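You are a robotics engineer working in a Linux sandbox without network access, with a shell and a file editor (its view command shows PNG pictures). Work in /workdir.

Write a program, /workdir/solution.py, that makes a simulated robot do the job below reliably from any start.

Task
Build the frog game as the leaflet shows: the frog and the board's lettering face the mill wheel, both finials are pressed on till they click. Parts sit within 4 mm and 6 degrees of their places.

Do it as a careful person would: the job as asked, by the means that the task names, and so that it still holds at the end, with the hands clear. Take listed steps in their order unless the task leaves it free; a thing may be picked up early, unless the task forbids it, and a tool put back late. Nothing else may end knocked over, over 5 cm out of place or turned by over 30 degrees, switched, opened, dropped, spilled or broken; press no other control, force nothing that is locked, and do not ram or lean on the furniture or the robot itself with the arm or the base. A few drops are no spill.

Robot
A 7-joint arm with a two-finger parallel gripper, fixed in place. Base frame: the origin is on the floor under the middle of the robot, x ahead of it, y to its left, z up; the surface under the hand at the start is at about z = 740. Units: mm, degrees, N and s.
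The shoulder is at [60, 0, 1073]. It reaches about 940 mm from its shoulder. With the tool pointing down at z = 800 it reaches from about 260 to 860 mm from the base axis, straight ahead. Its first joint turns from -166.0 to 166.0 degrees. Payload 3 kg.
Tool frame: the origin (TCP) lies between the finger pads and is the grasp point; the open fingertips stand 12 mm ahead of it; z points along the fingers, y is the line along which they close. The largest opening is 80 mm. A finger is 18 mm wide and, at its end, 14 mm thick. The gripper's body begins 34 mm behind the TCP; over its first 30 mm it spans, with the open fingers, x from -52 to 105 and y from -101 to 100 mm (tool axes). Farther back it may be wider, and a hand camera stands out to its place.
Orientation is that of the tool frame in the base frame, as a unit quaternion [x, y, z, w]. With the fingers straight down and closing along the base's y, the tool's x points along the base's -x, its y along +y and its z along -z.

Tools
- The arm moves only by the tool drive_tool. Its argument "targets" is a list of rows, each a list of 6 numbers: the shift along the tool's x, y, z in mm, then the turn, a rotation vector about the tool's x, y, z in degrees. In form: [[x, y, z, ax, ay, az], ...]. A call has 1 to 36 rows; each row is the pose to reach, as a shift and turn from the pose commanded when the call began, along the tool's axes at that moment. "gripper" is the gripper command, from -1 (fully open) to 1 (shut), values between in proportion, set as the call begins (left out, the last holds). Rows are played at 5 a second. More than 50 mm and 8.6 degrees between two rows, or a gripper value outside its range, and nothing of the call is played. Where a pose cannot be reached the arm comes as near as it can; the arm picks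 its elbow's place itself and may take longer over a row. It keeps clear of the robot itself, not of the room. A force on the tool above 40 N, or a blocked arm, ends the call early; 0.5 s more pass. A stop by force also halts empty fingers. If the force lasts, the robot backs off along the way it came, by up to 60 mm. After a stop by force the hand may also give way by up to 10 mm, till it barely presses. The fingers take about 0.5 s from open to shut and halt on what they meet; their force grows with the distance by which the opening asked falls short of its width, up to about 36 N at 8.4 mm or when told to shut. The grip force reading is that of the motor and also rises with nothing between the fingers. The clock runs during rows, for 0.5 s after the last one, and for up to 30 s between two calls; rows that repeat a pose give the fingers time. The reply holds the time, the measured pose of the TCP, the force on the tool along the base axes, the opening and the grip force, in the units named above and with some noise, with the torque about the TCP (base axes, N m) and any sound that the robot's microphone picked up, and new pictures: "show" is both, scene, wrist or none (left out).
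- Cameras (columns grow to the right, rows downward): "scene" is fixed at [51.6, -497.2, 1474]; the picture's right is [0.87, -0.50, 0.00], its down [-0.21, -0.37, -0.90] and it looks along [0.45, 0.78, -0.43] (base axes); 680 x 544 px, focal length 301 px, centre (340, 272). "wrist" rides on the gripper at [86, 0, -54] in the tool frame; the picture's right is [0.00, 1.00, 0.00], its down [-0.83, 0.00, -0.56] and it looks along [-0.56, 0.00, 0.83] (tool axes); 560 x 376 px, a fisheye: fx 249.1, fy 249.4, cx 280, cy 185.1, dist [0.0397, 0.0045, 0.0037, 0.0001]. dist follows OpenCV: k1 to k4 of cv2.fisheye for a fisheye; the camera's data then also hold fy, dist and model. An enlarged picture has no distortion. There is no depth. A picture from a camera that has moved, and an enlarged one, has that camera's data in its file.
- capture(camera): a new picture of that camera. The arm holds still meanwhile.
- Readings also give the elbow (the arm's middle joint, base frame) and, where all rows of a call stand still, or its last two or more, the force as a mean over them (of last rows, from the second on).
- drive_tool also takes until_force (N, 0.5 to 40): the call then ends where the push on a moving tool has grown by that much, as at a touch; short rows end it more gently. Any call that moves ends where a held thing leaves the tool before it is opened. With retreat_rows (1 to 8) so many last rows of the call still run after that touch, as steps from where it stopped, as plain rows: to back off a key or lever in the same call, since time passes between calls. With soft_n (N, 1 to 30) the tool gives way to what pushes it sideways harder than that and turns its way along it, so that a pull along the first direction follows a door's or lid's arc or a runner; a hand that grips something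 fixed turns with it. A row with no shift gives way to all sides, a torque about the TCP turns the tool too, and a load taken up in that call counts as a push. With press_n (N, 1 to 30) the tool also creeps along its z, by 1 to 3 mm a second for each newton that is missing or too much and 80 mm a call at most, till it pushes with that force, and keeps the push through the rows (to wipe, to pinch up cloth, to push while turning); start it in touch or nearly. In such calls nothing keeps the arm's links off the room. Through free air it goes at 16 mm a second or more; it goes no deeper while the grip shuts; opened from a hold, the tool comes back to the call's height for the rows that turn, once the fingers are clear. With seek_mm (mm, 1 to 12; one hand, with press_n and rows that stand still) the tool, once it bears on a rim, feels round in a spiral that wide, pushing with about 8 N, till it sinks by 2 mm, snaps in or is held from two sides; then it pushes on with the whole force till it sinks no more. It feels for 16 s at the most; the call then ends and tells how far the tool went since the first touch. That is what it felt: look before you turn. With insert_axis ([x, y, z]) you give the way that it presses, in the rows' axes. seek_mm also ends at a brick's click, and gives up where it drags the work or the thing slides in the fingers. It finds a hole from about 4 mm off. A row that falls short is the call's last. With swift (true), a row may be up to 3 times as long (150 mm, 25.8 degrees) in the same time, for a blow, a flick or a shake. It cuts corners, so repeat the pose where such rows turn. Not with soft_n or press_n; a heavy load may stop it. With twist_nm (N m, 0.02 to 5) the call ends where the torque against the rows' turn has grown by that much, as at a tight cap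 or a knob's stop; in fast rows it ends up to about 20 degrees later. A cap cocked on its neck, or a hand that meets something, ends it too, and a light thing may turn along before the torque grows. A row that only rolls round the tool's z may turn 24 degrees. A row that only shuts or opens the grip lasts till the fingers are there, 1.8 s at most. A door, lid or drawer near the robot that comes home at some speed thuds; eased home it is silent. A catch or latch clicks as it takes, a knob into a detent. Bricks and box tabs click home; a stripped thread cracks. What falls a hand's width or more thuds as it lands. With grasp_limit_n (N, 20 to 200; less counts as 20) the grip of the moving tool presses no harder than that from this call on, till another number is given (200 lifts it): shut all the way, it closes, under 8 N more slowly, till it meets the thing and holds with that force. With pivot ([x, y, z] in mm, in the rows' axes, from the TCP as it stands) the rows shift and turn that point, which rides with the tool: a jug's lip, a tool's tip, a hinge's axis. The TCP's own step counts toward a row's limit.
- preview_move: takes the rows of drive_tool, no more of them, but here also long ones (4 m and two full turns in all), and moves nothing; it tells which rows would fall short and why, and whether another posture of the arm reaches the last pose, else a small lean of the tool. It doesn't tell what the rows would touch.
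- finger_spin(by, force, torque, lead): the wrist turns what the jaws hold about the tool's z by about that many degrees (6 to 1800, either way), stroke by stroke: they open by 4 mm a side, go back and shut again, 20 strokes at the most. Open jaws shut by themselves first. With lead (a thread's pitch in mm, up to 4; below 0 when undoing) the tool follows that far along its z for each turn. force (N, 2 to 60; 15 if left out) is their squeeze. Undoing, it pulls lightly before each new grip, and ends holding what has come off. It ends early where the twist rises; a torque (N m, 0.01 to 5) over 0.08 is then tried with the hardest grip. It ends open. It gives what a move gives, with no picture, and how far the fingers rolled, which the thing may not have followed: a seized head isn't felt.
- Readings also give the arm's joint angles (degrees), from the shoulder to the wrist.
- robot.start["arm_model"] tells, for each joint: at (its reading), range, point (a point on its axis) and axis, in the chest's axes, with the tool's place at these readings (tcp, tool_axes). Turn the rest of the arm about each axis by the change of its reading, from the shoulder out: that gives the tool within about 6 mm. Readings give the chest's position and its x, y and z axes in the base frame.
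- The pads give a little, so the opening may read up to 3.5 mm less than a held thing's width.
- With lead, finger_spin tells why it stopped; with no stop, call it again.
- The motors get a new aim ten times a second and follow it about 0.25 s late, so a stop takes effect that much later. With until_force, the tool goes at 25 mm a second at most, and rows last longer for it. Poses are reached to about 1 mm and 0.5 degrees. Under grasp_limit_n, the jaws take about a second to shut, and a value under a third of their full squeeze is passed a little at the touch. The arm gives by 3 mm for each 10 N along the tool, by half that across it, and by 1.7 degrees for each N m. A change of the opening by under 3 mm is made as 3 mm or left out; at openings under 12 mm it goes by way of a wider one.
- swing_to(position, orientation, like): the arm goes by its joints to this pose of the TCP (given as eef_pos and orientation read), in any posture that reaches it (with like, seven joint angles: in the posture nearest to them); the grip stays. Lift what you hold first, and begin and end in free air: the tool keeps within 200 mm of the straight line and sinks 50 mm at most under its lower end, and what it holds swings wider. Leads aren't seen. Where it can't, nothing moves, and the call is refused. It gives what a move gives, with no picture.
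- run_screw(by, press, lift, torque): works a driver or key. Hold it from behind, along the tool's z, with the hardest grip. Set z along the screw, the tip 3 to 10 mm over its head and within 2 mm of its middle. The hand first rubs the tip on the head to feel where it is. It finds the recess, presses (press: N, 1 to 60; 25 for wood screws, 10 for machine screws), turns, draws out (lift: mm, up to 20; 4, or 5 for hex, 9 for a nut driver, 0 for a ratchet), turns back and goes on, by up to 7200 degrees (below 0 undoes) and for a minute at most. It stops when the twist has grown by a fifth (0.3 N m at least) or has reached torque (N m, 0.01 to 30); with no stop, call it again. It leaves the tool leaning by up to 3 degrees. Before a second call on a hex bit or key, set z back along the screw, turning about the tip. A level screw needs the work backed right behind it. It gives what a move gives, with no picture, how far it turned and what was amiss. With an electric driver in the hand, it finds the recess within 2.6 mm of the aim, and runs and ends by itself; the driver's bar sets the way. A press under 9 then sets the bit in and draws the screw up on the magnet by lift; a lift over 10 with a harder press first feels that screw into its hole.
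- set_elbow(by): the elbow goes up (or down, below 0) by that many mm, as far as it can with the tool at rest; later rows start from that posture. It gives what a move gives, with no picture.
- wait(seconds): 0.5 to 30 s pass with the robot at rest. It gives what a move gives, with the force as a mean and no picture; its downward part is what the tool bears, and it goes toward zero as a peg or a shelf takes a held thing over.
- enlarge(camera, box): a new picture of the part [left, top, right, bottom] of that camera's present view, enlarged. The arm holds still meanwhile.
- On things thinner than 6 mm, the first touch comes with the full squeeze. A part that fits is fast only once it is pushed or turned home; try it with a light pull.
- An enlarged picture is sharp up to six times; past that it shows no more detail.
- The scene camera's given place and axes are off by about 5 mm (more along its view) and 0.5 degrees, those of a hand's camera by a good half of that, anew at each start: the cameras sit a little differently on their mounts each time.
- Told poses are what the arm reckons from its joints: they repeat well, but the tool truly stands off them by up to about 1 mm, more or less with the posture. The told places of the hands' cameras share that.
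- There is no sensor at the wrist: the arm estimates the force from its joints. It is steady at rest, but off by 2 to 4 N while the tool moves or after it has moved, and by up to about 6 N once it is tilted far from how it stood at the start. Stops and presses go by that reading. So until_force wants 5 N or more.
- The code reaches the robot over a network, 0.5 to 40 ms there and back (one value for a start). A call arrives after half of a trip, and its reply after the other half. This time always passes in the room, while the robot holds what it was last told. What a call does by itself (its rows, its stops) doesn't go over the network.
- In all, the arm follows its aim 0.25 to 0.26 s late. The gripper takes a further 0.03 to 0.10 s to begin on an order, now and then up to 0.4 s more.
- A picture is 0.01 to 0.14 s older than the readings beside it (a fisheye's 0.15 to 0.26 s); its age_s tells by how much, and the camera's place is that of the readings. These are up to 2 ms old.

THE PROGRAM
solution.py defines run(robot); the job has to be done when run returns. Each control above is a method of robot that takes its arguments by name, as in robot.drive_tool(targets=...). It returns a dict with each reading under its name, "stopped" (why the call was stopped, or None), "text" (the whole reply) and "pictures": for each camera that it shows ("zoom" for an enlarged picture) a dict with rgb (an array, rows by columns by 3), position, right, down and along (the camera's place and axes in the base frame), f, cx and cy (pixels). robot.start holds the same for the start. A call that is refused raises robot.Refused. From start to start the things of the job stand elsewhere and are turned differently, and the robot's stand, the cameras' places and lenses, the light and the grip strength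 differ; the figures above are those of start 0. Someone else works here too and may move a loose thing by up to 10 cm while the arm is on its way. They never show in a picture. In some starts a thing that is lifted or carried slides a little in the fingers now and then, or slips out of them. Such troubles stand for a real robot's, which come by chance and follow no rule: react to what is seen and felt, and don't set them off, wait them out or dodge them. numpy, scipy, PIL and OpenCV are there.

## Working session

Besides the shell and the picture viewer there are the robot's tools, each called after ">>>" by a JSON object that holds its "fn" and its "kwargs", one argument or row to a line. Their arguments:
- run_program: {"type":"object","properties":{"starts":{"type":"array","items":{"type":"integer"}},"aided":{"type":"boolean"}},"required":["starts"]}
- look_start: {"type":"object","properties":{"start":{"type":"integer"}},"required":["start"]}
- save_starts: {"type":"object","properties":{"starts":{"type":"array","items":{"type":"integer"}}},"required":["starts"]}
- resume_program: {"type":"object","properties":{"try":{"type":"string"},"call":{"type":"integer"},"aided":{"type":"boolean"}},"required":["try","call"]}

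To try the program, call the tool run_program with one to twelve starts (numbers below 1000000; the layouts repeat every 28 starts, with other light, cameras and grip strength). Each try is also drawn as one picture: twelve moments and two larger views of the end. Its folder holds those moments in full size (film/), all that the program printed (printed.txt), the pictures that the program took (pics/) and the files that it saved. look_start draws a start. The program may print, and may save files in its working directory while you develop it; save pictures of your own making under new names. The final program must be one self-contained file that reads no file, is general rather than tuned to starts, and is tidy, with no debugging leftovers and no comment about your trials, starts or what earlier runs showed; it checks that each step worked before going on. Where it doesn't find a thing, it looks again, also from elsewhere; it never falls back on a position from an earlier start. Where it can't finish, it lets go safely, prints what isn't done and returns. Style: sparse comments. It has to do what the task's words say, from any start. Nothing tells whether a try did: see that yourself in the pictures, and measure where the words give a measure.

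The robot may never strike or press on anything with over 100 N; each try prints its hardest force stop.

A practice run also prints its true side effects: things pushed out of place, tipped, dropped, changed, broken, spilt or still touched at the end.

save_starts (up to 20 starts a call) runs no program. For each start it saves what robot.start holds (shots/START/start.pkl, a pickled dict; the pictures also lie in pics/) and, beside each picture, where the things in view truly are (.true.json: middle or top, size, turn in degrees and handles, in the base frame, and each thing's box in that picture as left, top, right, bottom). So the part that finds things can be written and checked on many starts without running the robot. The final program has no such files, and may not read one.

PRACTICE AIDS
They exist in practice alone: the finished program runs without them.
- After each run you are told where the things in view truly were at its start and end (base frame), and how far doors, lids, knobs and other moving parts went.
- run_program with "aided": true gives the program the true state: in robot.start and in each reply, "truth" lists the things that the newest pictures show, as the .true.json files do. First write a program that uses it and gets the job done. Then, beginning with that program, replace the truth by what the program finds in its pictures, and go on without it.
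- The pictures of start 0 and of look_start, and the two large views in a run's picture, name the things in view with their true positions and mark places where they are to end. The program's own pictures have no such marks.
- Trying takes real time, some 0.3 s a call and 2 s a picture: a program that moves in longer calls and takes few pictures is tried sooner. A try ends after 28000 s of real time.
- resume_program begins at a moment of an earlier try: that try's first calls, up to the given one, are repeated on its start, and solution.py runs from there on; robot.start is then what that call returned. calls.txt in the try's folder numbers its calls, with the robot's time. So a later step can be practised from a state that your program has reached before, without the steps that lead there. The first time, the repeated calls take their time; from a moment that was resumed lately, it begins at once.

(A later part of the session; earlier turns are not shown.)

```bash
cd /workdir && cat src/f_scene.py
```

```text
# ---------------------------------------------------------------- the scene


@dataclass
class Place:
    stand: "Thing"  # None on the bench
    local: np.ndarray
    depth: float  # how far a part goes down from the first touch
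    cost: float = 0.0

    @property
    def pose(self):
        return self.stand.pose @ self.local if self.stand else self.local

    def settled(self, model):
        """The pose in which the model comes to rest when it is let go here."""
        return self.pose if self.stand else levelled(model, self.local, bottom(model, self.local))


class Thing:
    """Its pose is kept relative to what carries it, and is None while it has to be looked for."""

    def __init__(self, kind, seat=None, carrier=None, local=None):
        self.kind, self.model, self.name, self.seat = kind, kind.model, kind.name, seat
        self.carrier, self.local, self.gripped, self.hint = carrier, local, None, None
        self.clicked = self.detour = self.fallen = self.read = False
        self.views, self.bound_for, self.vain_pushes, self.regrips = [], [], [], 0

    @property
    def seated(self):
        return self.carrier is self.seat.stand

    @property
    def done(self):
        return self.seated and (self.clicked or self.kind is not FINIAL)

    @property
    def pose(self):
        base = SAME if self.carrier is None else self.carrier.pose
        return None if base is None or self.local is None else base @ self.local

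    @property
    def middle(self):
        return apply(self.pose, self.model.middle)

    def put(self, pose, carrier=None):
        self.carrier, self.local = carrier, self.kind.usual(pose) if carrier is None else inv(carrier.pose) @ pose

    def lose(self):
        if self.pose is not None:
            self.hint = self.middle
        self.fallen |= self.carrier is not None
        self.carrier, self.local, self.read = None, None, False


class Scene:
    def __init__(self, arm):
        self.arm = arm
        self.fixtures = [Thing(kind) for kind in (TABLE, RACK, HOLDER, LEAFLET)]
        self.table, self.rack, self.holder, self.leaflet = self.fixtures

        def seat(x, y, z, depth):
            return Place(self.table, shift(x, y, DECK + z), depth)

        posts = [Thing(POST, seat(s * 132.1, 92.1, -19, 19), self.holder, shift(s * 30 - 25, 25, 6)) for s in SIDES]
        self.parts = [
            Thing(FROG, seat(0, 39.2, 0, 6)),
            Thing(WHEEL, seat(0, -54, 22, 12)),
            *(Thing(HOOP, seat(s * 80, -54, -20, 20), self.holder, shift(s * 45, -30, 6)) for s in (1, -1)),
            *posts,
            Thing(BACK, seat(0, 92.1, 0, 95), self.rack, shift(-52, 0, 8) @ rz(90)),
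            *(Thing(SIDE, seat(s * 132.2, 0, 0, 95), self.rack, shift(26 - s * 26, 0, 8)) for s in SIDES),
            *(Thing(FINIAL, Place(post, shift(z=115), 10)) for post in posts),
        ]
        self.slots = [(p.kind, Place(p.carrier, p.local, 17)) for p in self.parts if p.carrier is self.holder]
        racked = ([(BACK, shift(y=y) @ rz(90)) for y in (0, -55, 55)] + [(SIDE, shift(y=y)) for y in (0, -25, 25)]
                  + [(SIDE, shift(0, y - 40, 85.5) @ rx(-90)) for y in (-55, 55)]
                  + [(BACK, shift(0, y, 125.2) @ rz(90) @ ry(s * 90) @ shift(z=-50)) for y in (-55, 55) for s in SIDES]
                  + [(BACK, resting(BACK.model, rz(90) @ ry(180))), (SIDE, resting(SIDE.model, rx(159)))])
        self.slots += [(kind, Place(self.rack, shift(x, 0, 8) @ rz(a) @ T, 19))
                       for kind, T in racked for x in (-52, 0, 52) for a in (0, 180)]
        self.ground = None  # the part of the bench that things were seen to stand on

    def known(self, *without):
        return [t for t in self.fixtures + self.parts if t.pose is not None and t not in without]

    def stands(self):
        return [t for t in self.known(self.leaflet) if t in self.fixtures]

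    def held(self):
        return next((p for p in self.parts if p.carrier is self.arm), None)

    def due(self):
        """The first part in the leaflet's order that is not yet in place."""
        return next((p for p in self.parts if not p.done), None)

    def is_empty(self, stand):
        return stand.kind in (RACK, HOLDER) and all(p.carrier is not stand for p in self.parts)

    def screens(self, *without):
        return [(t.model, t.pose) for t in self.known(*without)]

    def outline(self, thing):
        """The model to look for, with what a stand still holds, and the things that may hide it."""
        load = [p for p in self.parts if p.carrier is thing and thing is not self.table]
        model = joined([(thing.model, SAME), *((p.model, p.local) for p in load)]) if load else thing.model
        return model, self.screens(thing, *load)

    def floor(self, point, without=None):
        """The height of what a thing would lie on there."""
        for stand, height in ((self.table, DECK), (self.holder, HOLDER.model.high[2]), (self.rack, 8)):
            if stand in self.known(without) and all(abs(apply(inv(stand.pose), point)[:2]) < stand.model.high[:2]):
                return stand.pose[2, 3] + height
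        return BENCH_Z if self.table.pose is None else self.table.pose[2, 3]

    def align_cameras(self, overview):
        """Learns how the fixed camera sits, from its view of what the hand's camera has found."""
        model = joined(self.screens(self.leaflet))
        offsets = grid(30, 2) @ overview.pose[:3, :3].T
        guess = rank(model, [SAME], offsets, [overview], (), 2)[0][1]
        overview.camera.calibrated = align(overview, model, SAME, (), (6, 6, 12, 0.6, 0.6, 0.6), guess)

    def side_views(self, centre, radius, stand=None):
        """The fixed camera's view, if it can be used, brought in line with a stand that was just measured."""
        views = [self.arm.watch(centre, radius)] if self.arm.fixed.camera.calibrated else []
        if views and stand:
            model, screens = self.outline(stand)
            align(views[0], model, stand.pose, screens, (0.1, 0.1, 0.1, 0.08, 0.08, 0.01))
        return views

    def close_ups(self, part, stand=None):
        radius = part.model.radius + 12
        return [self.arm.zoom(part.middle, radius), *self.side_views(part.middle, radius, stand)]

    def sightings(self, thing, centre, radius):
        """Where the thing may lie, by its colour, and how far off each of those points it may be."""
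        view, (colour, width, height, spread) = self.arm.view(), thing.kind.patch
        eye, points = view.pose[:3, 3], []
        for p in blobs(view, colour, BENCH_Z + height, width, centre, radius, 4, self.outline(thing)[1]):
            ray = [p + (eye - p) * k / (eye - p)[2] - height * EZ for k in range(int(DECK), -1, -2)]
            points.append((next((q for q in ray if q[2] < self.floor(q, thing) + 2), ray[-1]), spread))
        if thing in self.fixtures:
            points = [(p, reach) for p, reach in [*points, (centre, 120)] if self.inland(p) > -100]
        return [(np.r_[p[:2], self.floor(p, thing)], reach) for p, reach in points]

    def spot(self, thing, centre, radius, least=SEEN):
        """Looks for the thing about the centre, from where the hand is."""
        (model, screens), best = self.outline(thing), Fit(None)
        for point, reach in self.sightings(thing, centre, radius):
            if best.merit < SURE:
                ball = point + 15 * EZ, model.radius + reach + 15
                view = self.arm.view() if thing in self.fixtures else self.arm.zoom(*ball)
                rests = [shift(*point) @ resting(model, turn) for turn in thing.kind.lies]
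                found = search(model, rests, reach, [view], screens)
                if found.merit > best.merit and found.count > 30 and self.vacant(thing, found.pose):
                    best = found
        if best.merit > least:
            thing.put(best.pose)
        return best.merit > least

    def spot_in_slot(self, part, places, views):
        """Sees whether a part that fell stands in one of the places."""
        model, screens, fits = part.model, self.screens(part), []
        for place in places:
            slides = np.outer(range(-28, 29, 2) if place.stand is self.rack else [0], place.stand.pose[:3, 1])
            pivot = frame(raised(place.pose, 8)[:3, 3], place.stand.pose[:3, :3])
            leans = [turn(a) for turn in (rx, ry) for a in range(-15, 16, 3)]
            poses = [pivot @ lean @ inv(pivot) @ place.pose @ turn for lean in leans for turn in part.kind.alike]
            T = rank(model, poses, slides, views, screens, 2)[0][1]
            fits.append(fit(model, T, views, (1, 1, 0.5, 2, 2, 1), screens, pivot))
        found, place = max(zip(fits, places), key=lambda pair: pair[0].evidence)
        if found.merit > SEEN + 0.05 and found.count > 60:
            part.put(found.pose, place.stand)

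    def identify(self, part, poses, views):
        """Settles how a part that fell lies, from rough poses and close views from several sides."""
        model, screens, middle = part.model, self.screens(part), apply(poses[0], part.model.middle)
        rests = [shift(*middle[:2], floor) @ resting(model, turn) for turn in part.kind.lies + part.kind.falls
                 for floor in {self.floor(middle + step) for step in grid(30, 30)}]
        flat = search(model, rests, 15 + 0.5 * model.radius, views, screens)
        fits = [best_of(model, starts, views, screens) for starts in (poses, [flat.pose])]
        found = self.rest(part, max(fits, key=lambda f: f.evidence * (0.2 + self.alone(part, f.pose))), views)
        if found.merit > FAINT and found.evidence > 35 and self.alone(part, found.pose):
            part.put(found.pose)
            part.views, part.fallen = views, True
        return part.pose is not None

    def rest(self, part, aslant, views):
        """The fit of the part lying flat, unless the views clearly favour the one aslant."""
        flat = levelled(part.model, part.kind.usual(aslant.pose), self.floor(apply(aslant.pose, part.model.middle)))
        found = fit(part.model, flat, views, LEVEL, self.screens(part))
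        return aslant if aslant.evidence > 1.2 * found.evidence else found

    def alone(self, thing, pose):
        middle = apply(pose, thing.model.middle)
        return all(norm(middle - t.middle) > 12 for t in self.known(thing) if t.kind is thing.kind)

    def vacant(self, thing, pose):
        others = [t for t in self.known(thing) if t.carrier is not thing]
        return self.alone(thing, pose) and all(distance(thing.model, pose, t.model, t.pose, 0) > -5 for t in others)

    def refresh(self):
        """Follows up things under the hand that are no longer where they were. True if there were any."""
        moved, view = False, self.arm.view()
        for thing in self.known(self.leaflet):
            model, screens = self.outline(thing)
            if thing.carrier or self.is_empty(thing) or thing.fallen or angle(view.pose[:3, 3] - thing.middle, EZ) > 55:
                continue
            before, found = thing.pose, fit(model, thing.pose, [view], LEVEL, screens)
            if found.count > 30 and (found.merit < SEEN or apart(before, found.pose)[0] > 6):
                moved |= self.spot(thing, thing.middle, 150 + model.radius, SURE) and apart(before, thing.pose)[0] > 4
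        return moved

    def measure(self, part):
        """Takes a close look at a part that is about to be gripped. False if it lies otherwise than was thought."""
        view, before, screens = self.arm.zoom(part.middle, part.model.radius + 12), part.pose, self.screens(part)
        if part.carrier:
            self.measure_stand(part.carrier, view)
        sigma = (1, 1, 0.1, 0.1, 0.1, 2) if part.carrier else (8, 8, 0.1, 0.1, 0.1, 15)
        if part.fallen:
            views = [view, *part.views]
            part.put(self.rest(part, fit(part.model, before, views, FREE, screens), views).pose)
        found = fit(part.model, part.pose, [view], sigma, screens)
        if found.merit < SURE and not part.carrier:
            turned = search(part.model, [before], 12, [view], screens)
            found = turned if turned.evidence > 1.25 * found.evidence else found
        if found.merit < (FAINT if part.kind is POST and not part.carrier else part.kind.faintest):
            part.lose()
            raise Trouble("it is not where it was")
        part.put(found.pose, part.carrier)
        return apart(before, part.pose)[1] < 8

    def measure_held(self, part, stand=None):
        """Sees how the part sits between the fingers. False if it has moved there and can't be seen well."""
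        hand, model, screens, views = self.arm.pose, part.model, self.screens(part), self.close_ups(part, stand)
        chunky = part.kind in (FROG, WHEEL, FINIAL)
        firm = (0.7, 0.7, 0.5, 4, 4, 4) if chunky else (0.5, 0.6, 0.4, 2.5 if part.kind is HOOP else 0.5, 0.6, 0.8)
        kept = fit(model, hand @ part.gripped, views, firm, screens, hand)
        across = part.local[1, :3]
        square = across * [1, 1, 0] if part.kind is FINIAL and abs(across[2]) < 0.7 else nearest_axis(across)
        rolls = {"hoop": range(-24, 25, 8), "corner post": (-8, -4, 0, 4, 8)}.get(part.name, [0])
        starts = [rx(a) @ part.local for a in rolls]
        starts += [onto(part.local[:3, :3] @ square, EY) @ part.local] * int(angle(across, square) > 4)
        turned = [hand @ ry(s * a) @ start for s in SIDES for a in (1, 4, 8, 13, 19, 27, 37, 50) for start in starts]
        pivot = hand @ ry(heading([-hand[2, 2], -hand[2, 0]]))
        slides = lattice([-9, 0, -6], [10, 1, 16], 3) if chunky else lattice([-18, 0, -6], [19, 1, 31], 3)
        slid = rank(model, turned, slides.reshape(-1, 3) @ pivot[:3, :3].T, views, screens, 3)
        loose = np.maximum(firm, (1.5, 0, 4, min(max(rolls), 6), 4, 0))
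        fits = [fit(model, T, views, loose, screens, pivot) for _, T in [(0, part.pose), *slid[:5]]]
        best = max(fits, key=lambda f: f.evidence)
        moved = best.evidence > 1.3 * kept.evidence
        if moved:
            part.gripped = inv(hand) @ best.pose
        part.put((best if moved else kept).pose, self.arm)
        return chunky or not moved or any(self.exposure(part, hand, view) > 0.2 for view in views[1:])

    def exposure(self, part, hand, view):
        """How well the view would show the held part from the side."""
        T = hand @ part.local
        share = view.shows(apply(T, part.model.wire), self.screens(part)).mean()
        return share * abs(unit(hand[:3, 3] - view.pose[:3, 3]) @ hand[:3, 1])

    def measure_stand(self, stand, view):
        model, screens = self.outline(stand)
        sigma = (1, 1, 0.2, 1, 1, 1.5) if stand.kind is POST else LEVEL
        views = [self.arm.view(), view]
        found = fit(model, stand.pose, views, sigma, screens, stand.pose)
        if found.merit < SEEN and model is not stand.model:
            bare = fit(stand.model, stand.pose, views, sigma, self.screens(stand), stand.pose)
            found = max(found, bare, key=lambda f: f.merit * (f.count > 60))
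        if found.merit < 0.25 and found.count:
            if self.is_empty(stand):
                self.slots = [(kind, place) for kind, place in self.slots if place.stand is not stand]
            else:
                (stand.carrier or stand).lose()
            raise Trouble(f"the {stand.name} is not where it was")
        stand.put(found.pose, stand.carrier)

    def confirm(self, part, views):
        """1 if the views clearly show the part in its seat, a half if faintly, else 0."""
        seat, screens = part.seat.pose, self.screens(part)
        spins = [rx(a) for a in range(0, 90, 15)] if part.kind is WHEEL else [SAME]
        fits = [fit(part.model, seat @ spin, views, (1, 1, 1, 3, 3, 3), screens) for spin in spins]
        found = max(fits, key=lambda f: f.merit)
        off = norm(apply(found.pose, part.model.middle) - apply(seat, part.model.middle))
        axes = {"mill wheel": [0], "finial": [2]}.get(part.name, [0, 2])
        askew = max(angle(found.pose[:3, k], seat[:3, k]) for k in axes)
        if found.merit < part.kind.faintest or off > 3.5 or askew > 5:
            return 0
        return 1 if found.merit > part.kind.faintest + 0.13 else 0.5

    def lettering(self, board):
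        """The contrast where the lettering should be; 0 if that place can't be seen."""
        points, contrast = apply(board.pose, lattice((-80, -4.5, 62), (81, -4, 86), 2).reshape(-1, 3)), 0
        for view in self.close_ups(board):
            seen = view.shows(points, self.screens(board))
            if seen.mean() > 0.4 and angle(board.middle - view.pose[:3, 3], board.pose[:3, 1]) < 75:
                ground, letters = np.percentile(sample(view.rgb, view.project(points[seen])[None])[..., 0], [25, 90])
                contrast = max(contrast, letters / max(ground, 1))
        return contrast

    def clearings(self, part):
        points = np.r_[(self.ground.min_bound + self.ground.max_bound) / 2, 0] + grid(600, 20)
        inside, free = self.inland(points), self.elbow_room(part, points)
        score = np.minimum(free, 150) - 0.15 * abs(norm(points[:, :2], axis=1) - 560)
        found = []
        for k in np.argsort(-score):
            if inside[k] > 0.2 * part.model.radius and free[k] > 45:
                p = points[k] + self.floor(points[k]) * EZ
                if p[2] < BENCH_Z + 5 and all(norm(p - other) > 70 for other in found):
                    found.append(p)
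        return found[:3]

    def is_free(self, part, place):
        return all(distance(part.model, place.pose, *other, 15) >= 15 for other in self.screens(part, place.stand))

    def free_slots(self, part):
        return [p for kind, p in self.slots if kind is part.kind and p.stand.pose is not None and self.is_free(part, p)]

    def stopovers(self, part):
        """Places where the part can be put down; those where it could topple cost more."""
        rests = [resting(part.model, turn) for turn in part.kind.stands]
        places = [Place(None, shift(*p) @ T, 0, 3 + 0.1 * top(part.model, T))
                  for p in self.clearings(part) for T in rests]
        slots = [] if part.kind is POST and part.detour else self.free_slots(part)
        return slots + [p for p in places if self.is_free(part, p)]

    def inland(self, points):
        """How far the points lie within the known ground."""
        if self.ground is None:
            return np.full(points.shape[:-1], np.inf)
        return -(points[..., :2] @ self.ground.equations[:, :2].T + self.ground.equations[:, 2]).max(-1)

    def elbow_room(self, part, points):
        others = np.vstack([apply(T, model.wire) for model, T in self.screens(part)])
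        return KDTree(others[:, :2]).query(points[..., :2])[0]

    def headroom(self, path, margin):
        """How far over each pose the hand and its load clear everything; below zero where they may sink."""
        part = self.held()
        load = [apply(part.local, part.model.wire[::2])] if part else []
        body = np.vstack([hand_model(round(self.arm.gap)).wire[::5], *load])
        points = np.vstack([apply(T, body) for T in path])
        rises = [model.headroom(apply(inv(T), points), T[2, :3], margin) for model, T in self.screens(part)]
        return np.max([BENCH_Z + 45 - points[:, 2], *rises], axis=0).reshape(len(path), -1).max(1)

    def room(self, hand, T, things, limit):
        """Distances from the hand at that pose to the bench and to each of the things."""
        return np.minimum([bottom(hand, T) - BENCH_Z, *(distance(hand, T, *thing, limit) for thing in things)], limit)
```

```bash
cd /workdir && cat src/c_vision.py
```

```text
# ---------------------------------------------------------------- seeing

# Each colour is a convex patch in the plane of log(red / green) and log(green / blue).
COLOURS = {name: ConvexHull(np.multiply(patch, (1, 0.6))).equations.tolist() for name, patch in {
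    "green": [(-1.6, -0.1), (-0.05, -0.1), (-0.02, 0.7), (-1.6, 0.7)],
    "lime": [(-1.0, 0.6), (-0.04, 0.45), (-0.04, 3.0), (-1.0, 3.0)],
    "red": [(0.2, -0.4), (3.0, -0.4), (3.0, 0.7), (0.72, 0.7)],
    "yellow": [(-0.08, 0.3), (0.5, 0.95), (0.5, 4.0), (-0.08, 4.0)],
    "brass": [(-0.28, 0.6), (0.1, 0.55), (0.9, 1.15), (0.9, 4.0), (-0.28, 4.0)],
    "wood": [(0.05, 0.3), (0.5, 0.3), (0.75, 1.2), (0.1, 1.2)],
    "brown": [(0.18, 0.1), (0.9, 0.1), (0.9, 1.1), (0.18, 1.1)],
    "grey": [(-0.12, -0.3), (0.22, -0.3), (0.22, 0.6), (-0.12, 0.6)],
    "paper": [(-0.08, -0.08), (0.18, -0.08), (0.18, 0.32), (-0.08, 0.32)],
}.items()}
LEVEL, FREE = (8, 8, 0.5, 0.1, 0.1, 10), (8, 8, 8, 12, 12, 12)  # priors on a shift and turn


def likeness(rgb, colour):
    logs = np.log(rgb + np.float32(4))
    a, b = logs[..., 0] - logs[..., 1], 0.6 * (logs[..., 1] - logs[..., 2])
    outside = np.max([u * a + v * b + w for u, v, w in COLOURS[colour]], axis=0)
    return np.clip(0.5 - outside / 0.16, 0, 1)


def bounding(inner, outer, colours):
    """How far rows of samples inside an edge have their colour, and how far it ends at the edge."""
    own, ends = np.zeros((2, *inner.shape[:2]), np.float32)
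    for colour in set(colours):
        rows = colours == colour
        own[rows] = likeness(inner[rows], colour)
        if colour == "brown":
            ends[rows] = 1.2 * inner[rows, :, 1] < outer[rows, :, 1]
        else:
            ends[rows] = 1 - likeness(outer[rows], colour)
    return own, own * (0.35 + 0.65 * ends)


def camera_pose(picture):
    axes = np.array([picture["right"], picture["down"], picture["along"]]).T
    return frame(picture["position"], Rotation.from_matrix(axes).as_matrix())


def bent(lens, theta):
    return theta * np.polyval([*lens["dist"][::-1], 1], theta ** 2)


def to_pixels(lens, points):
    """Projects points given in the camera's frame."""
    xy, z = points[..., :2], points[..., 2:]
    if lens.get("model") == "fisheye":
        theta = np.minimum(np.arctan2(norm(xy, axis=-1, keepdims=True), z), 1.6)
        flat = unit(xy) * bent(lens, theta)
    else:
        flat = xy / np.maximum(z, 1.0)
    return flat * [lens["f"], lens.get("fy", lens["f"])] + [lens["cx"] - 0.5, lens["cy"] - 0.5]


def sample(image, pixels):
    grid = pixels.astype(np.float32)
    return cv2.remap(image, grid[..., 0], grid[..., 1], cv2.INTER_LINEAR, borderMode=cv2.BORDER_REPLICATE)


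class Camera:
    """Holds what is learnt about the error of a camera's mount."""

    def __init__(self):
        self.error, self.calibrated = SAME, False


class View:
    def __init__(self, picture, camera, screens=()):
        self.lens, self.camera, self.screens = picture, camera, list(screens)
        self.told = camera_pose(picture)
        self.size = np.array(picture["rgb"].shape[1::-1])
        self.rgb = cv2.GaussianBlur(picture["rgb"].astype(np.float32), (0, 0), 0.7)

    @property
    def pose(self):
        return self.told @ self.camera.error

    def project(self, points):
        return to_pixels(self.lens, apply(inv(self.pose), points))

    def shows(self, points, screens=(), border=4):
        pixels = self.project(points)
        seen = np.all((pixels > border) & (pixels < self.size - 1 - border), axis=1)
        for model, T in [*self.screens, *screens]:
            seen[seen] = model.entry(apply(inv(T), self.pose[:3, 3]), apply(inv(T), points[seen])) == 1
        return seen

    def surface(self, screens):
        """For each pixel of a fisheye view, the point seen there on the placed models or the bench."""
        lens, eye, theta = self.lens, self.pose[:3, 3], np.linspace(0, 1.6, 200)
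        pixels = np.dstack(np.meshgrid(*(np.arange(1, n, 2) for n in self.size)))
        flat = (pixels.reshape(-1, 2) - [lens["cx"], lens["cy"]]) / [lens["f"], lens["fy"]]
        theta = np.interp(norm(flat, axis=1, keepdims=True), bent(lens, theta), theta)
        rays = np.c_[unit(flat) * np.sin(theta), np.cos(theta)] @ self.pose[:3, :3].T
        rays *= (eye[2] - BENCH_Z) / np.maximum(-rays[:, 2:], 0.1)
        first = np.min([model.entry(apply(inv(T), eye), apply(inv(T), eye + rays))
                        for model, T in [*self.screens, *screens]], axis=0)
        return cv2.resize((eye + first[:, None] * rays).reshape(*pixels.shape[:2], 3), self.size)


def visible_edges(model, T, view, screens=()):
    """Indices of the edge samples in sight, and which of them bound a colour."""
    eye = apply(inv(T), view.pose[:3, 3])
    sight = unit(eye - model.points)
    left, right = np.sum(model.left * sight, axis=1), np.sum(model.right * sight, axis=1)
    front = np.minimum(left, right) > 0.12
    outline = (left * right < 0) | (front & model.flat)
    index = np.flatnonzero((outline | front & model.sharp) & (abs(np.sum(model.tangents * sight, axis=1)) < 0.95))
    probes = model.points[index] + 0.15 * model.outward[index] + 0.6 * sight[index]
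    index = index[view.shows(apply(T, probes), [(model, T), *screens])]
    return index, outline[index]


def edge_frames(model, T, view, index):
    """Pixels, tangents, outward normals and pixels per mm of edge samples."""
    points = model.points[index]
    pixels, ahead, outside = (view.project(apply(T, points + 0.1 * step))
                              for step in (0, model.tangents[index], model.outward[index]))
    tangents = unit(ahead - pixels)
    normals = tangents[:, ::-1] * [1, -1]
    normals *= np.where(np.sum(normals * (outside - pixels), axis=1) < 0, -1, 1)[:, None]
    return pixels, tangents, normals, view.lens["f"] / apply(inv(view.pose) @ T, points)[:, 2]


@dataclass
class Matches:
    view: View
    points: np.ndarray
    normals: np.ndarray
    pixels: np.ndarray
    weights: np.ndarray
    outline: np.ndarray
    scale: np.ndarray

    def misfit(self, camera_from_thing):
        pixels = to_pixels(self.view.lens, apply(camera_from_thing, self.points))
        return np.sum((pixels - self.pixels) * self.normals, axis=1) / self.scale


def match_edges(model, T, view, screens, reach):
    """Looks for the picture's edge within reach of each visible edge sample."""
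    index, outline = visible_edges(model, T, view, screens)
    if len(index) < 5:
        return None
    pixels, tangents, normals, scale = edge_frames(model, T, view, index)
    span = np.maximum(reach * scale, 1.5)[:, None]
    inset = int(np.clip(0.9 * np.median(scale), 3, 8))
    n = int(min(np.median(span), 60)) + inset + 2
    steps = np.arange(-n, n + 1.0)
    line = pixels[:, None] + steps[:, None] * normals[:, None]
    strip = sum(sample(view.rgb, line + k * tangents[:, None]) for k in (-1.5, 0, 1.5)) / 3
    slope = norm(np.gradient(strip, axis=1), axis=2)
    inner, bounded = bounding(np.roll(strip, inset, axis=1), np.roll(strip, -inset, axis=1), model.colours[index])
    contrast = slope / (slope + 2 + 0.03 * strip.mean(2))
    peaks = (slope >= np.roll(slope, 1, axis=1)) & (slope > np.roll(slope, -1, axis=1)) & (contrast > 0.25)
    merit = contrast * np.where(outline[:, None], 0.15 + 0.85 * bounded, 0.1 + 0.2 * inner)
    score = merit * peaks * np.exp(-(steps / span) ** 2) * (abs(steps) < np.minimum(n - inset + 1, 1.5 * span))
    rows, best = np.arange(len(index)), score.argmax(1).clip(1, 2 * n - 1)
    before, at, after = (slope[rows, best + k] for k in (-1, 0, 1))
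    offset = steps[best] + np.clip(0.5 * (after - before) / np.maximum(2 * at - before - after, 1e-6), -0.5, 0.5)
    weights = merit[rows, best] * (score[rows, best] > 0)
    return Matches(view, model.points[index], normals, pixels + offset[:, None] * normals, weights, outline, scale)


def solve(misfit, x, sigma, weights, width, rounds=3):
    """Robust Gauss-Newton steps with a Gaussian prior about zero."""
    for _ in range(rounds):
        r = misfit(x)
        J = np.array([misfit(x + d) - r for d in 1e-3 * np.eye(len(x))]).T / 1e-3
        w = weights / (1 + (r / width) ** 2) ** 2 / (2 * width) ** 2
        H = J.T @ (J * w[:, None]) + np.diag(sigma ** -2.0)
        x = x - np.linalg.solve(H, J.T @ (w * r) + x / sigma ** 2)
    return x


@dataclass
class Fit:
    pose: np.ndarray
    count: int = 0  # of outline samples in sight
    merit: float = 0.0  # how well they match the pictures

    @property
    def evidence(self):
        return self.count * max(self.merit - 0.15, 0.01)


def fit(model, guess, views, sigma, screens=(), pivot=None, reaches=(5, 3, 1.5, 0.8, 0.6)):
    """Moves the model onto the edges in the views. Sigma is the prior, in the pivot's frame."""
    pivot = shift(*apply(guess, model.middle)) if pivot is None else pivot
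    local, x = inv(pivot) @ guess, np.zeros(6)
    for reach in reaches:
        found = [m for v in views if (m := match_edges(model, pivot @ twist(x) @ local, v, screens, reach))]
        if not found:
            return Fit(guess)
        cameras = [inv(m.view.pose) @ pivot for m in found]

        def misfit(x):
            return np.concatenate([m.misfit(C @ twist(x) @ local) for m, C in zip(found, cameras)])

        weights, outline, scale = (np.concatenate([getattr(m, name) for m in found])
                                   for name in ("weights", "outline", "scale"))
        x = solve(misfit, x, np.array(sigma, float), weights, np.maximum(0.5 * reach, 0.7 / scale))
    off = abs(misfit(x)) / np.maximum(0.6, 1.2 / scale)
    merit, count = np.sqrt(weights) / (1 + 4 * off ** 2), outline.sum()
    return Fit(pivot @ twist(x) @ local, count, merit[outline].sum() / (count + 3))


def calibrate(camera, model, T, views, screens=()):
    """Finds the error of the camera's mount from views of one thing from several sides."""
    sigma = np.r_[3, 3, 3, 0.4, 0.4, 0.4, 20, 20, 0.7, 0.05, 0.05, 5, [0.15, 0.15, 0.15, 0.02, 0.02, 0.02] * len(views)]
    x = np.r_[untwist(camera.error), np.zeros(len(sigma) - 6)]
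    found = []
    for view in views:
        rough = rank(model, [raised(T, h) for h in (-6, 0, 6)], grid(25, 2), [view], screens, 2)[0][1]
        own = fit(model, rough, [view], (8, 8, 8, 1, 1, 2), screens)
        found.append(match_edges(model, own.pose, view, screens, 0.8))

    def misfit(x):
        return np.concatenate([m.misfit(inv(m.view.told @ twist(x[:6]) @ twist(wobble)) @ T @ twist(x[6:12]))
                               for m, wobble in zip(found, x[12:].reshape(-1, 6))])

    for width in (8, 2, 0.6, 0.3):
        weights = np.concatenate([m.weights for m in found]) * (width / 0.3) ** 2
        x = solve(misfit, x, sigma, weights, width, 2)
    camera.error = twist(x[:6])
    return T @ twist(x[6:12]), abs(x[12:] / sigma[12:]).max()


def align(view, model, T, screens, sigma, guess=None):
    """Corrects the view's camera so that it shows the model where that is known to be."""
    found = fit(model, T if guess is None else guess, [view], sigma, screens, view.pose)
    if found.merit > SEEN and found.count > 60:
        view.camera.error = inv(view.told) @ T @ inv(found.pose) @ view.pose
    return found.merit > SEEN and found.count > 60


def grid(radius, step):
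    ticks = np.arange(-(radius // step), radius // step + 1) * step
    return np.array([(x, y, 0.0) for x in ticks for y in ticks if np.hypot(x, y) <= radius])


def rank(model, poses, offsets, views, screens, step):
    """Slides each pose over the offsets to where its outline best bounds its colours; best first."""
    ranked = []
    for T in poses:
        total, count = np.zeros(len(offsets)), 12
        for view in views:
            index, outline = visible_edges(model, T, view, screens)
            index = index[outline][::1 + outline.sum() // 130]
            if len(index) < 5:
                continue
            _, _, normals, scale = edge_frames(model, T, view, index)
            pixels = view.project(apply(T, model.points[index])[:, None] + offsets)
            across = (normals * np.maximum(1.5, 0.6 * step * scale)[:, None])[:, None]
            inner, outer = sample(view.rgb, pixels - across), sample(view.rgb, pixels + across)
            change = norm(inner - outer, axis=2)
            bounded = bounding(inner, outer, model.colours[index])[1]
            merit = change / (change + 8 + 0.15 * inner.mean(2)) * (0.1 + bounded)
            total, count = total + merit.sum(0), count + len(index)
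        ranked.append((total.max() / count, shift(*offsets[total.argmax()]) @ T))
    return sorted(ranked, key=lambda item: -item[0])


def blobs(view, colour, height, size, centre, radius, count, screens=()):
    """Places on a level plane where the view shows a patch of the colour about that wide."""
    step = max(3.0, size / 16)
    ticks = np.arange(-radius, radius, step)
    points = np.dstack([*np.meshgrid(centre[0] + ticks, centre[1] + ticks), np.full((len(ticks),) * 2, height)])
    pixels = view.project(points)
    own = likeness(sample(view.rgb, pixels), colour) * np.all((pixels > 0) & (pixels < view.size), axis=2)
    own[own > 0] *= view.shows(points[own > 0] + 0.3 * (points[own > 0] - view.pose[:3, 3]), screens)
    n = int(size / step)
    response = cv2.blur(own, (n, n)) - cv2.blur(own, (3 * n, 3 * n))
    places = []
    while len(places) < count and response.max() > 0.06:
        places.append(points.reshape(-1, 3)[response.argmax()])
        response[norm(points - places[-1], axis=2) < size] = 0
    return places


def triangulate(model, T, views, sigma, screens):
    """Fits the model in all views, starting from a fit in the first that may be off in depth."""
    ray = unit(apply(T, model.middle) - views[0].pose[:3, 3])
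    depths = np.outer([0] if sigma is LEVEL else range(-70, 40, 2), ray)
    guess = rank(model, [T], depths, views, screens, 3)[0][1]
    return fit(model, guess, views, sigma, screens, reaches=(8, 5, 3, 2, 1, 0.6))


def search(model, rests, radius, views, screens, sigma=LEVEL):
    """The best fit of the model within the radius of one of the poses, turned any way about the vertical."""
    step = np.clip(model.radius / 18, 2.5, 10)
    yaws = np.linspace(0, 360, 4 * int(np.clip(0.7 * model.radius / step, 4, 12)), endpoint=False)
    middles = [apply(T, model.middle) for T in rests]
    poses = [shift(*p) @ rz(a) @ shift(*-p) @ T for T, p in zip(rests, middles) for a in yaws]
    ranked = rank(model, poses, grid(radius, step), views[:1], screens, step)[:6 if sigma is LEVEL else 14]
    reaches = 2 * step, 1.5 * step, step, 2, 1, 0.6
    fits = [fit(model, T, views[:1], sigma, screens, reaches=reaches) for _, T in ranked]
    if views[1:]:
        fits = [triangulate(model, f.pose, views, sigma, screens) for f in fits]
    return max(fits, key=lambda f: f.evidence)


class Change:
    """Where a view shows something new in the model's colours, against an earlier one from the same place."""

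    def __init__(self, model, view, screens, earlier, screens_then):
        surface, near = view.surface(screens), np.ones((3, 3), np.uint8)
        old, new = np.log(sample(earlier.rgb, earlier.project(surface)) + 10), np.log(view.rgb + 10)
        old += np.median(new - old, axis=(0, 1))
        old, new = (np.dstack([0.5 * logs.mean(2), np.diff(logs, axis=2)]) for logs in (old, new))
        excess = np.maximum(new - cv2.dilate(old, near), cv2.erode(old, near) - new) + abs(new - old)
        coloured = np.max([likeness(view.rgb, colour) for colour in set(model.colours)], axis=0)
        self.view, self.depth = view, np.float32(norm(surface - view.pose[:3, 3], axis=2))
        self.fresh = np.float32(np.clip(excess.max(2) / 0.15 - 0.5, 0, 1) * (0.3 + 0.7 * coloured))
        moved = cv2.dilate(np.uint8(norm(surface - view.surface(screens_then), axis=2) > 4), near)
        self.fresh[moved > 0] = 0.45 * coloured[moved > 0]

    def votes(self, points):
        """For and against something new being at the points of a lattice."""
        pixels = self.view.project(points).reshape(len(points), -1, 2)
        seen = sample(self.depth, pixels).ravel() > norm(points - self.view.pose[:3, 3], axis=-1).ravel()
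        seen &= np.all((pixels > 0) & (pixels < self.view.size - 1), axis=2).ravel()
        return ((sample(self.fresh, pixels).ravel() - 0.45) * seen).reshape(points.shape[:-1])


def novelties(model, changes, centre, radius, count):
    """The likeliest places of something new of the model's size."""
    points = lattice([*centre[:2] - radius, BENCH_Z + 4], [*centre[:2] + radius, BENCH_Z + 220], 7)
    votes = sum(change.votes(points) for change in changes)
    mass = gaussian_filter(np.maximum(votes - 0.5, 0) ** 2, model.radius / 21, mode="constant")
    for _ in range(count):
        peak = points.reshape(-1, 3)[mass.argmax()]
        mass[norm(points - peak, axis=-1) < model.radius + 15] = 0
        yield peak


def fillings(model, changes, centre, count):
    """Distinct poses near the centre in which the model best fills what is new, best first."""
    step, reach = np.clip(model.radius / 20, 2, 5), 8 + 0.4 * model.radius
    extent = model.radius + reach + 3 * step
    votes = np.float32(sum(change.votes(lattice(centre - extent, centre + extent, step)) for change in changes))
    strides, votes = np.array(votes.strides) // 4, gaussian_filter(votes, 0.6).ravel()
    body = np.random.default_rng(0).permutation(model.filling(2))[:120] - model.middle
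    offsets = lattice([-(reach // step)] * 3, [reach // step + 1] * 3, 1).reshape(-1, 3)
    offsets = offsets[(norm(offsets, axis=1) <= reach / step) & (offsets.sum(1) % 2 == 0)]
    found = []
    for turn in Rotation.random(int(40 * model.radius), 0).as_matrix():
        cells = np.rint((body @ turn.T + extent) / step) @ strides
        scores = votes[np.int32(offsets @ strides)[:, None] + np.int32(cells)].mean(1)
        T = frame(centre, turn) @ shift(*-model.middle)
        scores[bottom(model, T) + step * offsets[:, 2] < BENCH_Z - 2 * step] = -9
        found.append((scores.max(), shift(*step * offsets[scores.argmax()]) @ T))
    poses = []
    for _, T in sorted(found, key=lambda item: -item[0]):
        if len(poses) < count and all(norm(T[:3, :3] - other[:3, :3]) > 0.35 for other in poses):
            poses.append(T)
    return poses


def best_of(model, poses, views, screens):
    """The best fit from these rough poses, tried again turned over, tipped and slid along."""
    step = np.clip(model.radius / 20, 2, 4)

    def fits(poses, offsets, count):
        return [fit(model, T, views, FREE, screens, reaches=(2.5 * step, 1.5 * step, step, 2, 1, 0.6))
                for _, T in rank(model, poses, offsets, views, screens, step)[:count]]

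    near = lattice([-step, -step, -3 * step], [step + 1, step + 1, 2 * step + 1], step).reshape(-1, 3)
    best = max(fits(poses, near, 8), key=lambda f: f.evidence)
    for _ in range(5):
        flipped, tipped = ([best.pose @ shift(*model.middle) @ turn(a) @ shift(*-model.middle)
                            for turn in (rx, ry, rz) for a in angles]
                           for angles in ((0, 180), (-40, -20, -8, 8, 20, 40)))
        slides = lattice([-7] * 3, [8] * 3, 1).reshape(-1, 3) * (model.high - model.low) / 21
        slides = step * np.unique(np.rint(slides / step), axis=0) @ best.pose[:3, :3].T
        found = max(fits(flipped, slides, 6) + fits(tipped, near, 5), key=lambda f: f.evidence)
        if found.evidence < 1.02 * best.evidence:
            break
        best = found
    return best
```

```bash
cd /workdir && cat dev/x_board.py dev/trace.py lc.sh lf.sh; grep -n "def line\|def short_of\|def paced" -A8 src/a_geometry.py
```

```text
# forced board drops, for practice only
_rng = None
_follow, _dropped, _skip = Arm.follow, [], []
def _f(self, poses, **o):
    global _rng
    _rng = _rng or np.random.default_rng(int(self.lens['rgb'].sum()))
    part = _S['b'] and _S['b'].scene.held()
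    if part and part.kind in (BACK, SIDE) and [_sys._getframe(k).f_code.co_name for k in (1, 2)] == ['carry', 'line_up'] and part not in _dropped and len(poses) > 4:
        _dropped.append(part)
        k = int(_rng.integers(len(poses) // 4, len(poses) - 1))
        _follow(self, poses[:k]); _follow(self, poses[k:k + 2], gripper=float(max(-1, 1 - (self.gap + 10) / 40))); self.set_gap(0)
        _log('FORCED', part.name, k, len(poses))
        return True
    return _follow(self, poses, **o)
Arm.follow = _f
Scene.due = lambda s: next((p for p in s.parts if p.kind in (POST, BACK, SIDE) and not p.done and p not in _skip), None)
_inst = Builder.install
def _i(b, p):
    if not _inst(b, p): print('GAVE UP', p.name); b.let_go(); _skip.append(p)
    return True
Builder.install = _i
Builder.fetch_finials = lambda b, p: None


# ================= practice-only tracing
import pickle as _pk, time as _tm, traceback as _tb, sys as _sys, builtins as _bi, os as _os
np.set_printoptions(precision=2, suppress=True, linewidth=200)
_S = dict(n=0, t=0, k=0, truth=[], b=None, depth=0, f=None, quiet=0, fits=[])
def _log(*a):
    if _S['f'] is None: _S['f'] = open('log.txt', 'w')
    _bi.print(*a, file=_S['f'], flush=True)
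def print(*a):
    _bi.print(f"[{_S['n']}]", *a); _log('PRINT', *a)
class _Robot:
    def __init__(s, r): s.r = r; s.start = r.start; s.Refused = r.Refused
    def __getattr__(s, name):
        def call(**kw):
            try: r = getattr(s.r, name)(**kw)
            except s.r.Refused as e:
                _log('  REFUSED', name, e); raise
            _S['n'] += 1
            if r.get('truth'): _S['truth'] = r['truth']
            if 'eef_pos' in r:
                _S['t'] = r['time']
                o = {k: (round(v, 2) if isinstance(v, float) else v) for k, v in kw.items() if k not in ('targets', 'position', 'orientation', 'like')}
                snd = ['sound', r['heard']] if 'heard' in r else []
                _log(f"  #{_S['n']} {r['time']:.0f}s {name[:5]}", len(kw.get('targets', [])), o, r['eef_pos'], 'F', r['wrist_force'], 'g', r['finger_gap'], r['stopped'] or '', *snd)
            return r
        return call
def _overlay(view, m, T, screens):
    im = view.lens['rgb'].copy()
    i, o = visible_edges(m, T, view, screens)
    for u, oo in zip(view.project(apply(T, m.points[i])), o):
        cv2.circle(im, (int(u[0] * 16), int(u[1] * 16)), 12, (0, 255, 255) if oo else (0, 0, 255), -1, cv2.LINE_AA, 4)
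    return im
def _name(m):
    return next((k.name for k in (TABLE, RACK, HOLDER, LEAFLET, FROG, WHEEL, HOOP, POST, BACK, SIDE, FINIAL) if k.model is m), 'stand')
def _report(tag, model, guess, f, views, screens, pivot=None):
    if f.pose is None: _log(' ', tag, _name(model), 'none'); return
    _S['k'] += 1
    P = shift(*apply(f.pose, model.middle)) if pivot is None else pivot
    c = apply(f.pose, model.middle)
    tr = min([t for t in _S['truth'] if t['name'] == _name(model)], key=lambda t: norm(t['centre'] - c), default='')
    if tr: tr = f"{(tr['centre'] - c).round(1)} {tr['yaw']:.0f}/{tr.get('tilt')}"
    _log(f"  FIT{_S['k']} {tag} {_name(model)} q={f.merit:.2f} n={f.count}", c.round(), f"{heading(f.pose[:3, 2 * (model is FINIAL.model)]):.0f}/{angle(f.pose[:3, 2], EZ):.0f}", 'd', '' if guess is None else untwist(inv(P) @ f.pose @ inv(guess) @ P).round(1), 'tr', tr)
    ims = [_overlay(v, model, f.pose, screens) for v in views]
    cv2.imwrite(f"f{_S['k']:03d}.jpg", np.hstack([cv2.resize(i, (i.shape[1] * 440 // i.shape[0], 440), interpolation=cv2.INTER_AREA) for i in ims])[..., ::-1], [1, 80])
    b = _S['b']
    _pk.dump(dict(tag=tag, name=_name(model), guess=guess, pose=f.pose, T=b.arm.pose, gap=b.arm.gap, error=b.arm.camera.error, call=_S['n'],
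                  things=[(t.name, t.pose) for t in b.scene.fixtures + b.scene.parts],
                  truth=_S['truth'], joints=b.arm.joints, gripped=b.scene.held() and b.scene.held().gripped, views=[dict(v.lens, error=v.camera.error, fixed=v.camera is not b.arm.camera, screens=[T for _, T in v.screens], rgb=cv2.imencode('.jpg', v.lens['rgb'][..., ::-1], [1, 96, cv2.IMWRITE_JPEG_SAMPLING_FACTOR, cv2.IMWRITE_JPEG_SAMPLING_FACTOR_444])[1]) for v in views]), open(f"f{_S['k']:03d}.pkl", 'wb'))
_fit, _search = fit, search
def fit(model, guess, views, sigma, screens=(), pivot=None, **kw):
    f = _fit(model, guess, views, sigma, screens, pivot, **kw)
    tag = _sys._getframe(1).f_code.co_name
    _S['fits'].append((f, views, screens, model))
    if tag == 'refresh' and (f.merit > .3 or f.count <= 30) or tag == 'align' and sigma[0] < 1: _log('  ok', _name(model), f'{f.merit:.2f}', f.count, np.array(apart(guess, f.pose)))
    elif not _S['quiet']: _report(tag, model, guess, f, views, screens, pivot)
    return f
def search(model, rests, radius, views, screens, *a):
    _S['quiet'] += 1; f = _search(model, rests, radius, views, screens, *a); _S['quiet'] -= 1
    _report('search', model, None, f, views, screens)
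    return f
def _multi(name):
    fn = getattr(Scene, name)
    def w(self, part, *a):
        g = part.pose; _S['fits'] = []; _S['quiet'] += 1
        try: r = fn(self, part, *a)
        finally: _S['quiet'] -= 1
        F = _S['fits']
        F = [f for f in F if f[3] is part.model]
        f = max(F, key=lambda f: f[0].merit) if name == 'confirm' else min(F, key=lambda f: sum(apart(f[0].pose, part.pose)))
        _report(name, part.model, g, *f[:3], None if name == 'confirm' else self.arm.pose)
        if name == 'confirm' and r < 1: _log('UNCONFIRMED', r)
        if name != 'confirm' and f is not F[0]: _log(f'SLID from {F[0][0].merit:.2f} n={F[0][0].count}', r)
        return r
    setattr(Scene, name, w)
_bo = best_of
def best_of(model, poses, views, screens):
    _S['quiet'] += 1; f = _bo(model, poses, views, screens); _S['quiet'] -= 1
    _report('best_of', model, None, f, views, screens); _S['fits'] = []
    return f
_multi('confirm'); _multi('measure_held')
_cal = calibrate
def calibrate(camera, *a, **k):
    r = _cal(camera, *a, **k); _log('CAL', untwist(camera.error), r[0][:3, 3], r[1]); return r
def _wrap(cls, name):
    fn = getattr(cls, name, None)
    if fn is None: return
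    def w(self, *a, **k):
        if cls is Builder: _S['b'] = self
        pass
        _log(name.upper(), *[x.name for x in a if isinstance(x, Thing)]); t = _tm.process_time()
        r = fn(self, *a, **k)
        if name == 'route': _log('  ->', None if r is None else (round(float(r.cost), 1), r.grip.pose[:3, 3].round(1), r.grip.pose[:3, 2], r.grip.pose[:3, 0].round(), round(r.grip.opening), r.grip.axial and f'AX{apart(SAME, r.grip.lean)[1]:.0f}', r.place.stand and r.place.stand.name, r.place.pose[:3, 3].round()), f'{_tm.process_time() - t:.1f}s')
        return r
    setattr(cls, name, w)
for _n in 'build look_in_slots look_for_news look_by_colour route pick lodge press inspect survey show nudge read_board let_go put_aside'.split(): _wrap(Builder, _n)
_settle = Arm.settle
def _s(self, goal, *a):
    r = _settle(self, goal, *a); _log('  settled', self.pose[:3, 3] - goal[:3, 3], untwist(inv(goal) @ self.pose)[3:], 'goal', goal[:3, 3], 'q', self.joints.round(0)); return r
Arm.settle = _s
_run = run
def run(robot):
    t = _tm.time()
    try: _run(_Robot(robot))
    except Exception: _log(_tb.format_exc()); print(_tb.format_exc()[-120:])
    print(f"end {_S['t']:.0f}s real {_tm.time() - t:.0f}s cpu {_tm.process_time():.0f}s")
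#!/bin/bash
./lf.sh $1 $2 $3 175 | grep -v "LOOK_\|m_stand\|np.float\|PICK\|LODGE\|> (0.0\|'gripper': -\|'gripper': 0\|LET_GO" | sed -E "s/ d \[[^]]*\]//; s/array//g; s/stopped in.*/STOP/; s/ drive//; s/^[0-9]*: #([0-9]*) [0-9]*s/#\1/; s/'gripper': 1.0/G/; s/'until_force': //; s/\(\[/[/g; s/\]\)/]/g; s/ *, */,/g" | awk '/FIT[0-9]* m /{if(l){l=0;next} l=1} !/FIT/{l=0} {print}'
#!/bin/bash
# log from the first forced drop on, condensed: lf.sh run from to
awk -v a=${2:-0} -v b=${3:-99999} '/^  #/{n=substr($1,2)+0} /^FORCED/{on=1} (on||a>0)&&n>=a&&n<=b{print n":"$0}' $1/log.txt | grep -v ":  ok\|settled\|confirm\|INSPECT\|ROUTE\| align \| search \|best_of\|spot_in\|refresh\| rest " | grep -v ":  #.*\(wait\|swing\|{} \|'until_force': 9}.*g [0-9.]* *$\)" | sed 's/  */ /g; s/ board//; s/measure/m/' | cut -c1-${4:-150}
85:def short_of(T, way, axial=0.0):
86-    """The pose that far back on a way down to T whose last stretch runs along the fingers."""
87-    return raised(T @ shift(z=-min(way, axial)), way - min(way, axial))
88-
89-
90-def circle(radius, n=24):
91-    a = np.arange(n) * 2 * np.pi / n
92-    return radius * np.c_[np.cos(a), np.sin(a), np.zeros(n)]
93-
--
242:def paced(poses, step):
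243-    """Evenly spaced rows along a chain of poses."""
244-    rows, due = [], 0.0
245-    for A, B in zip(poses, poses[1:]):
246-        v = untwist(inv(A) @ B)
247-        length = max(norm(v[:3]) / step, norm(v[3:]) / 8, 1e-9)
248-        rows += [A @ twist(v * s / length) for s in np.arange(due, length)]
249-        due = (due - length) % 1
250-    return rows[1:] + [poses[-1]]
--
253:def line(start, end, step):
254-    v = untwist(inv(start) @ end)
255-    n = int(max(norm(v[:3]) / step, norm(v[3:]) / 8)) + 1
256-    return [start @ twist(v * (k + 1) / n) for k in range(n)]
257-
258-
```

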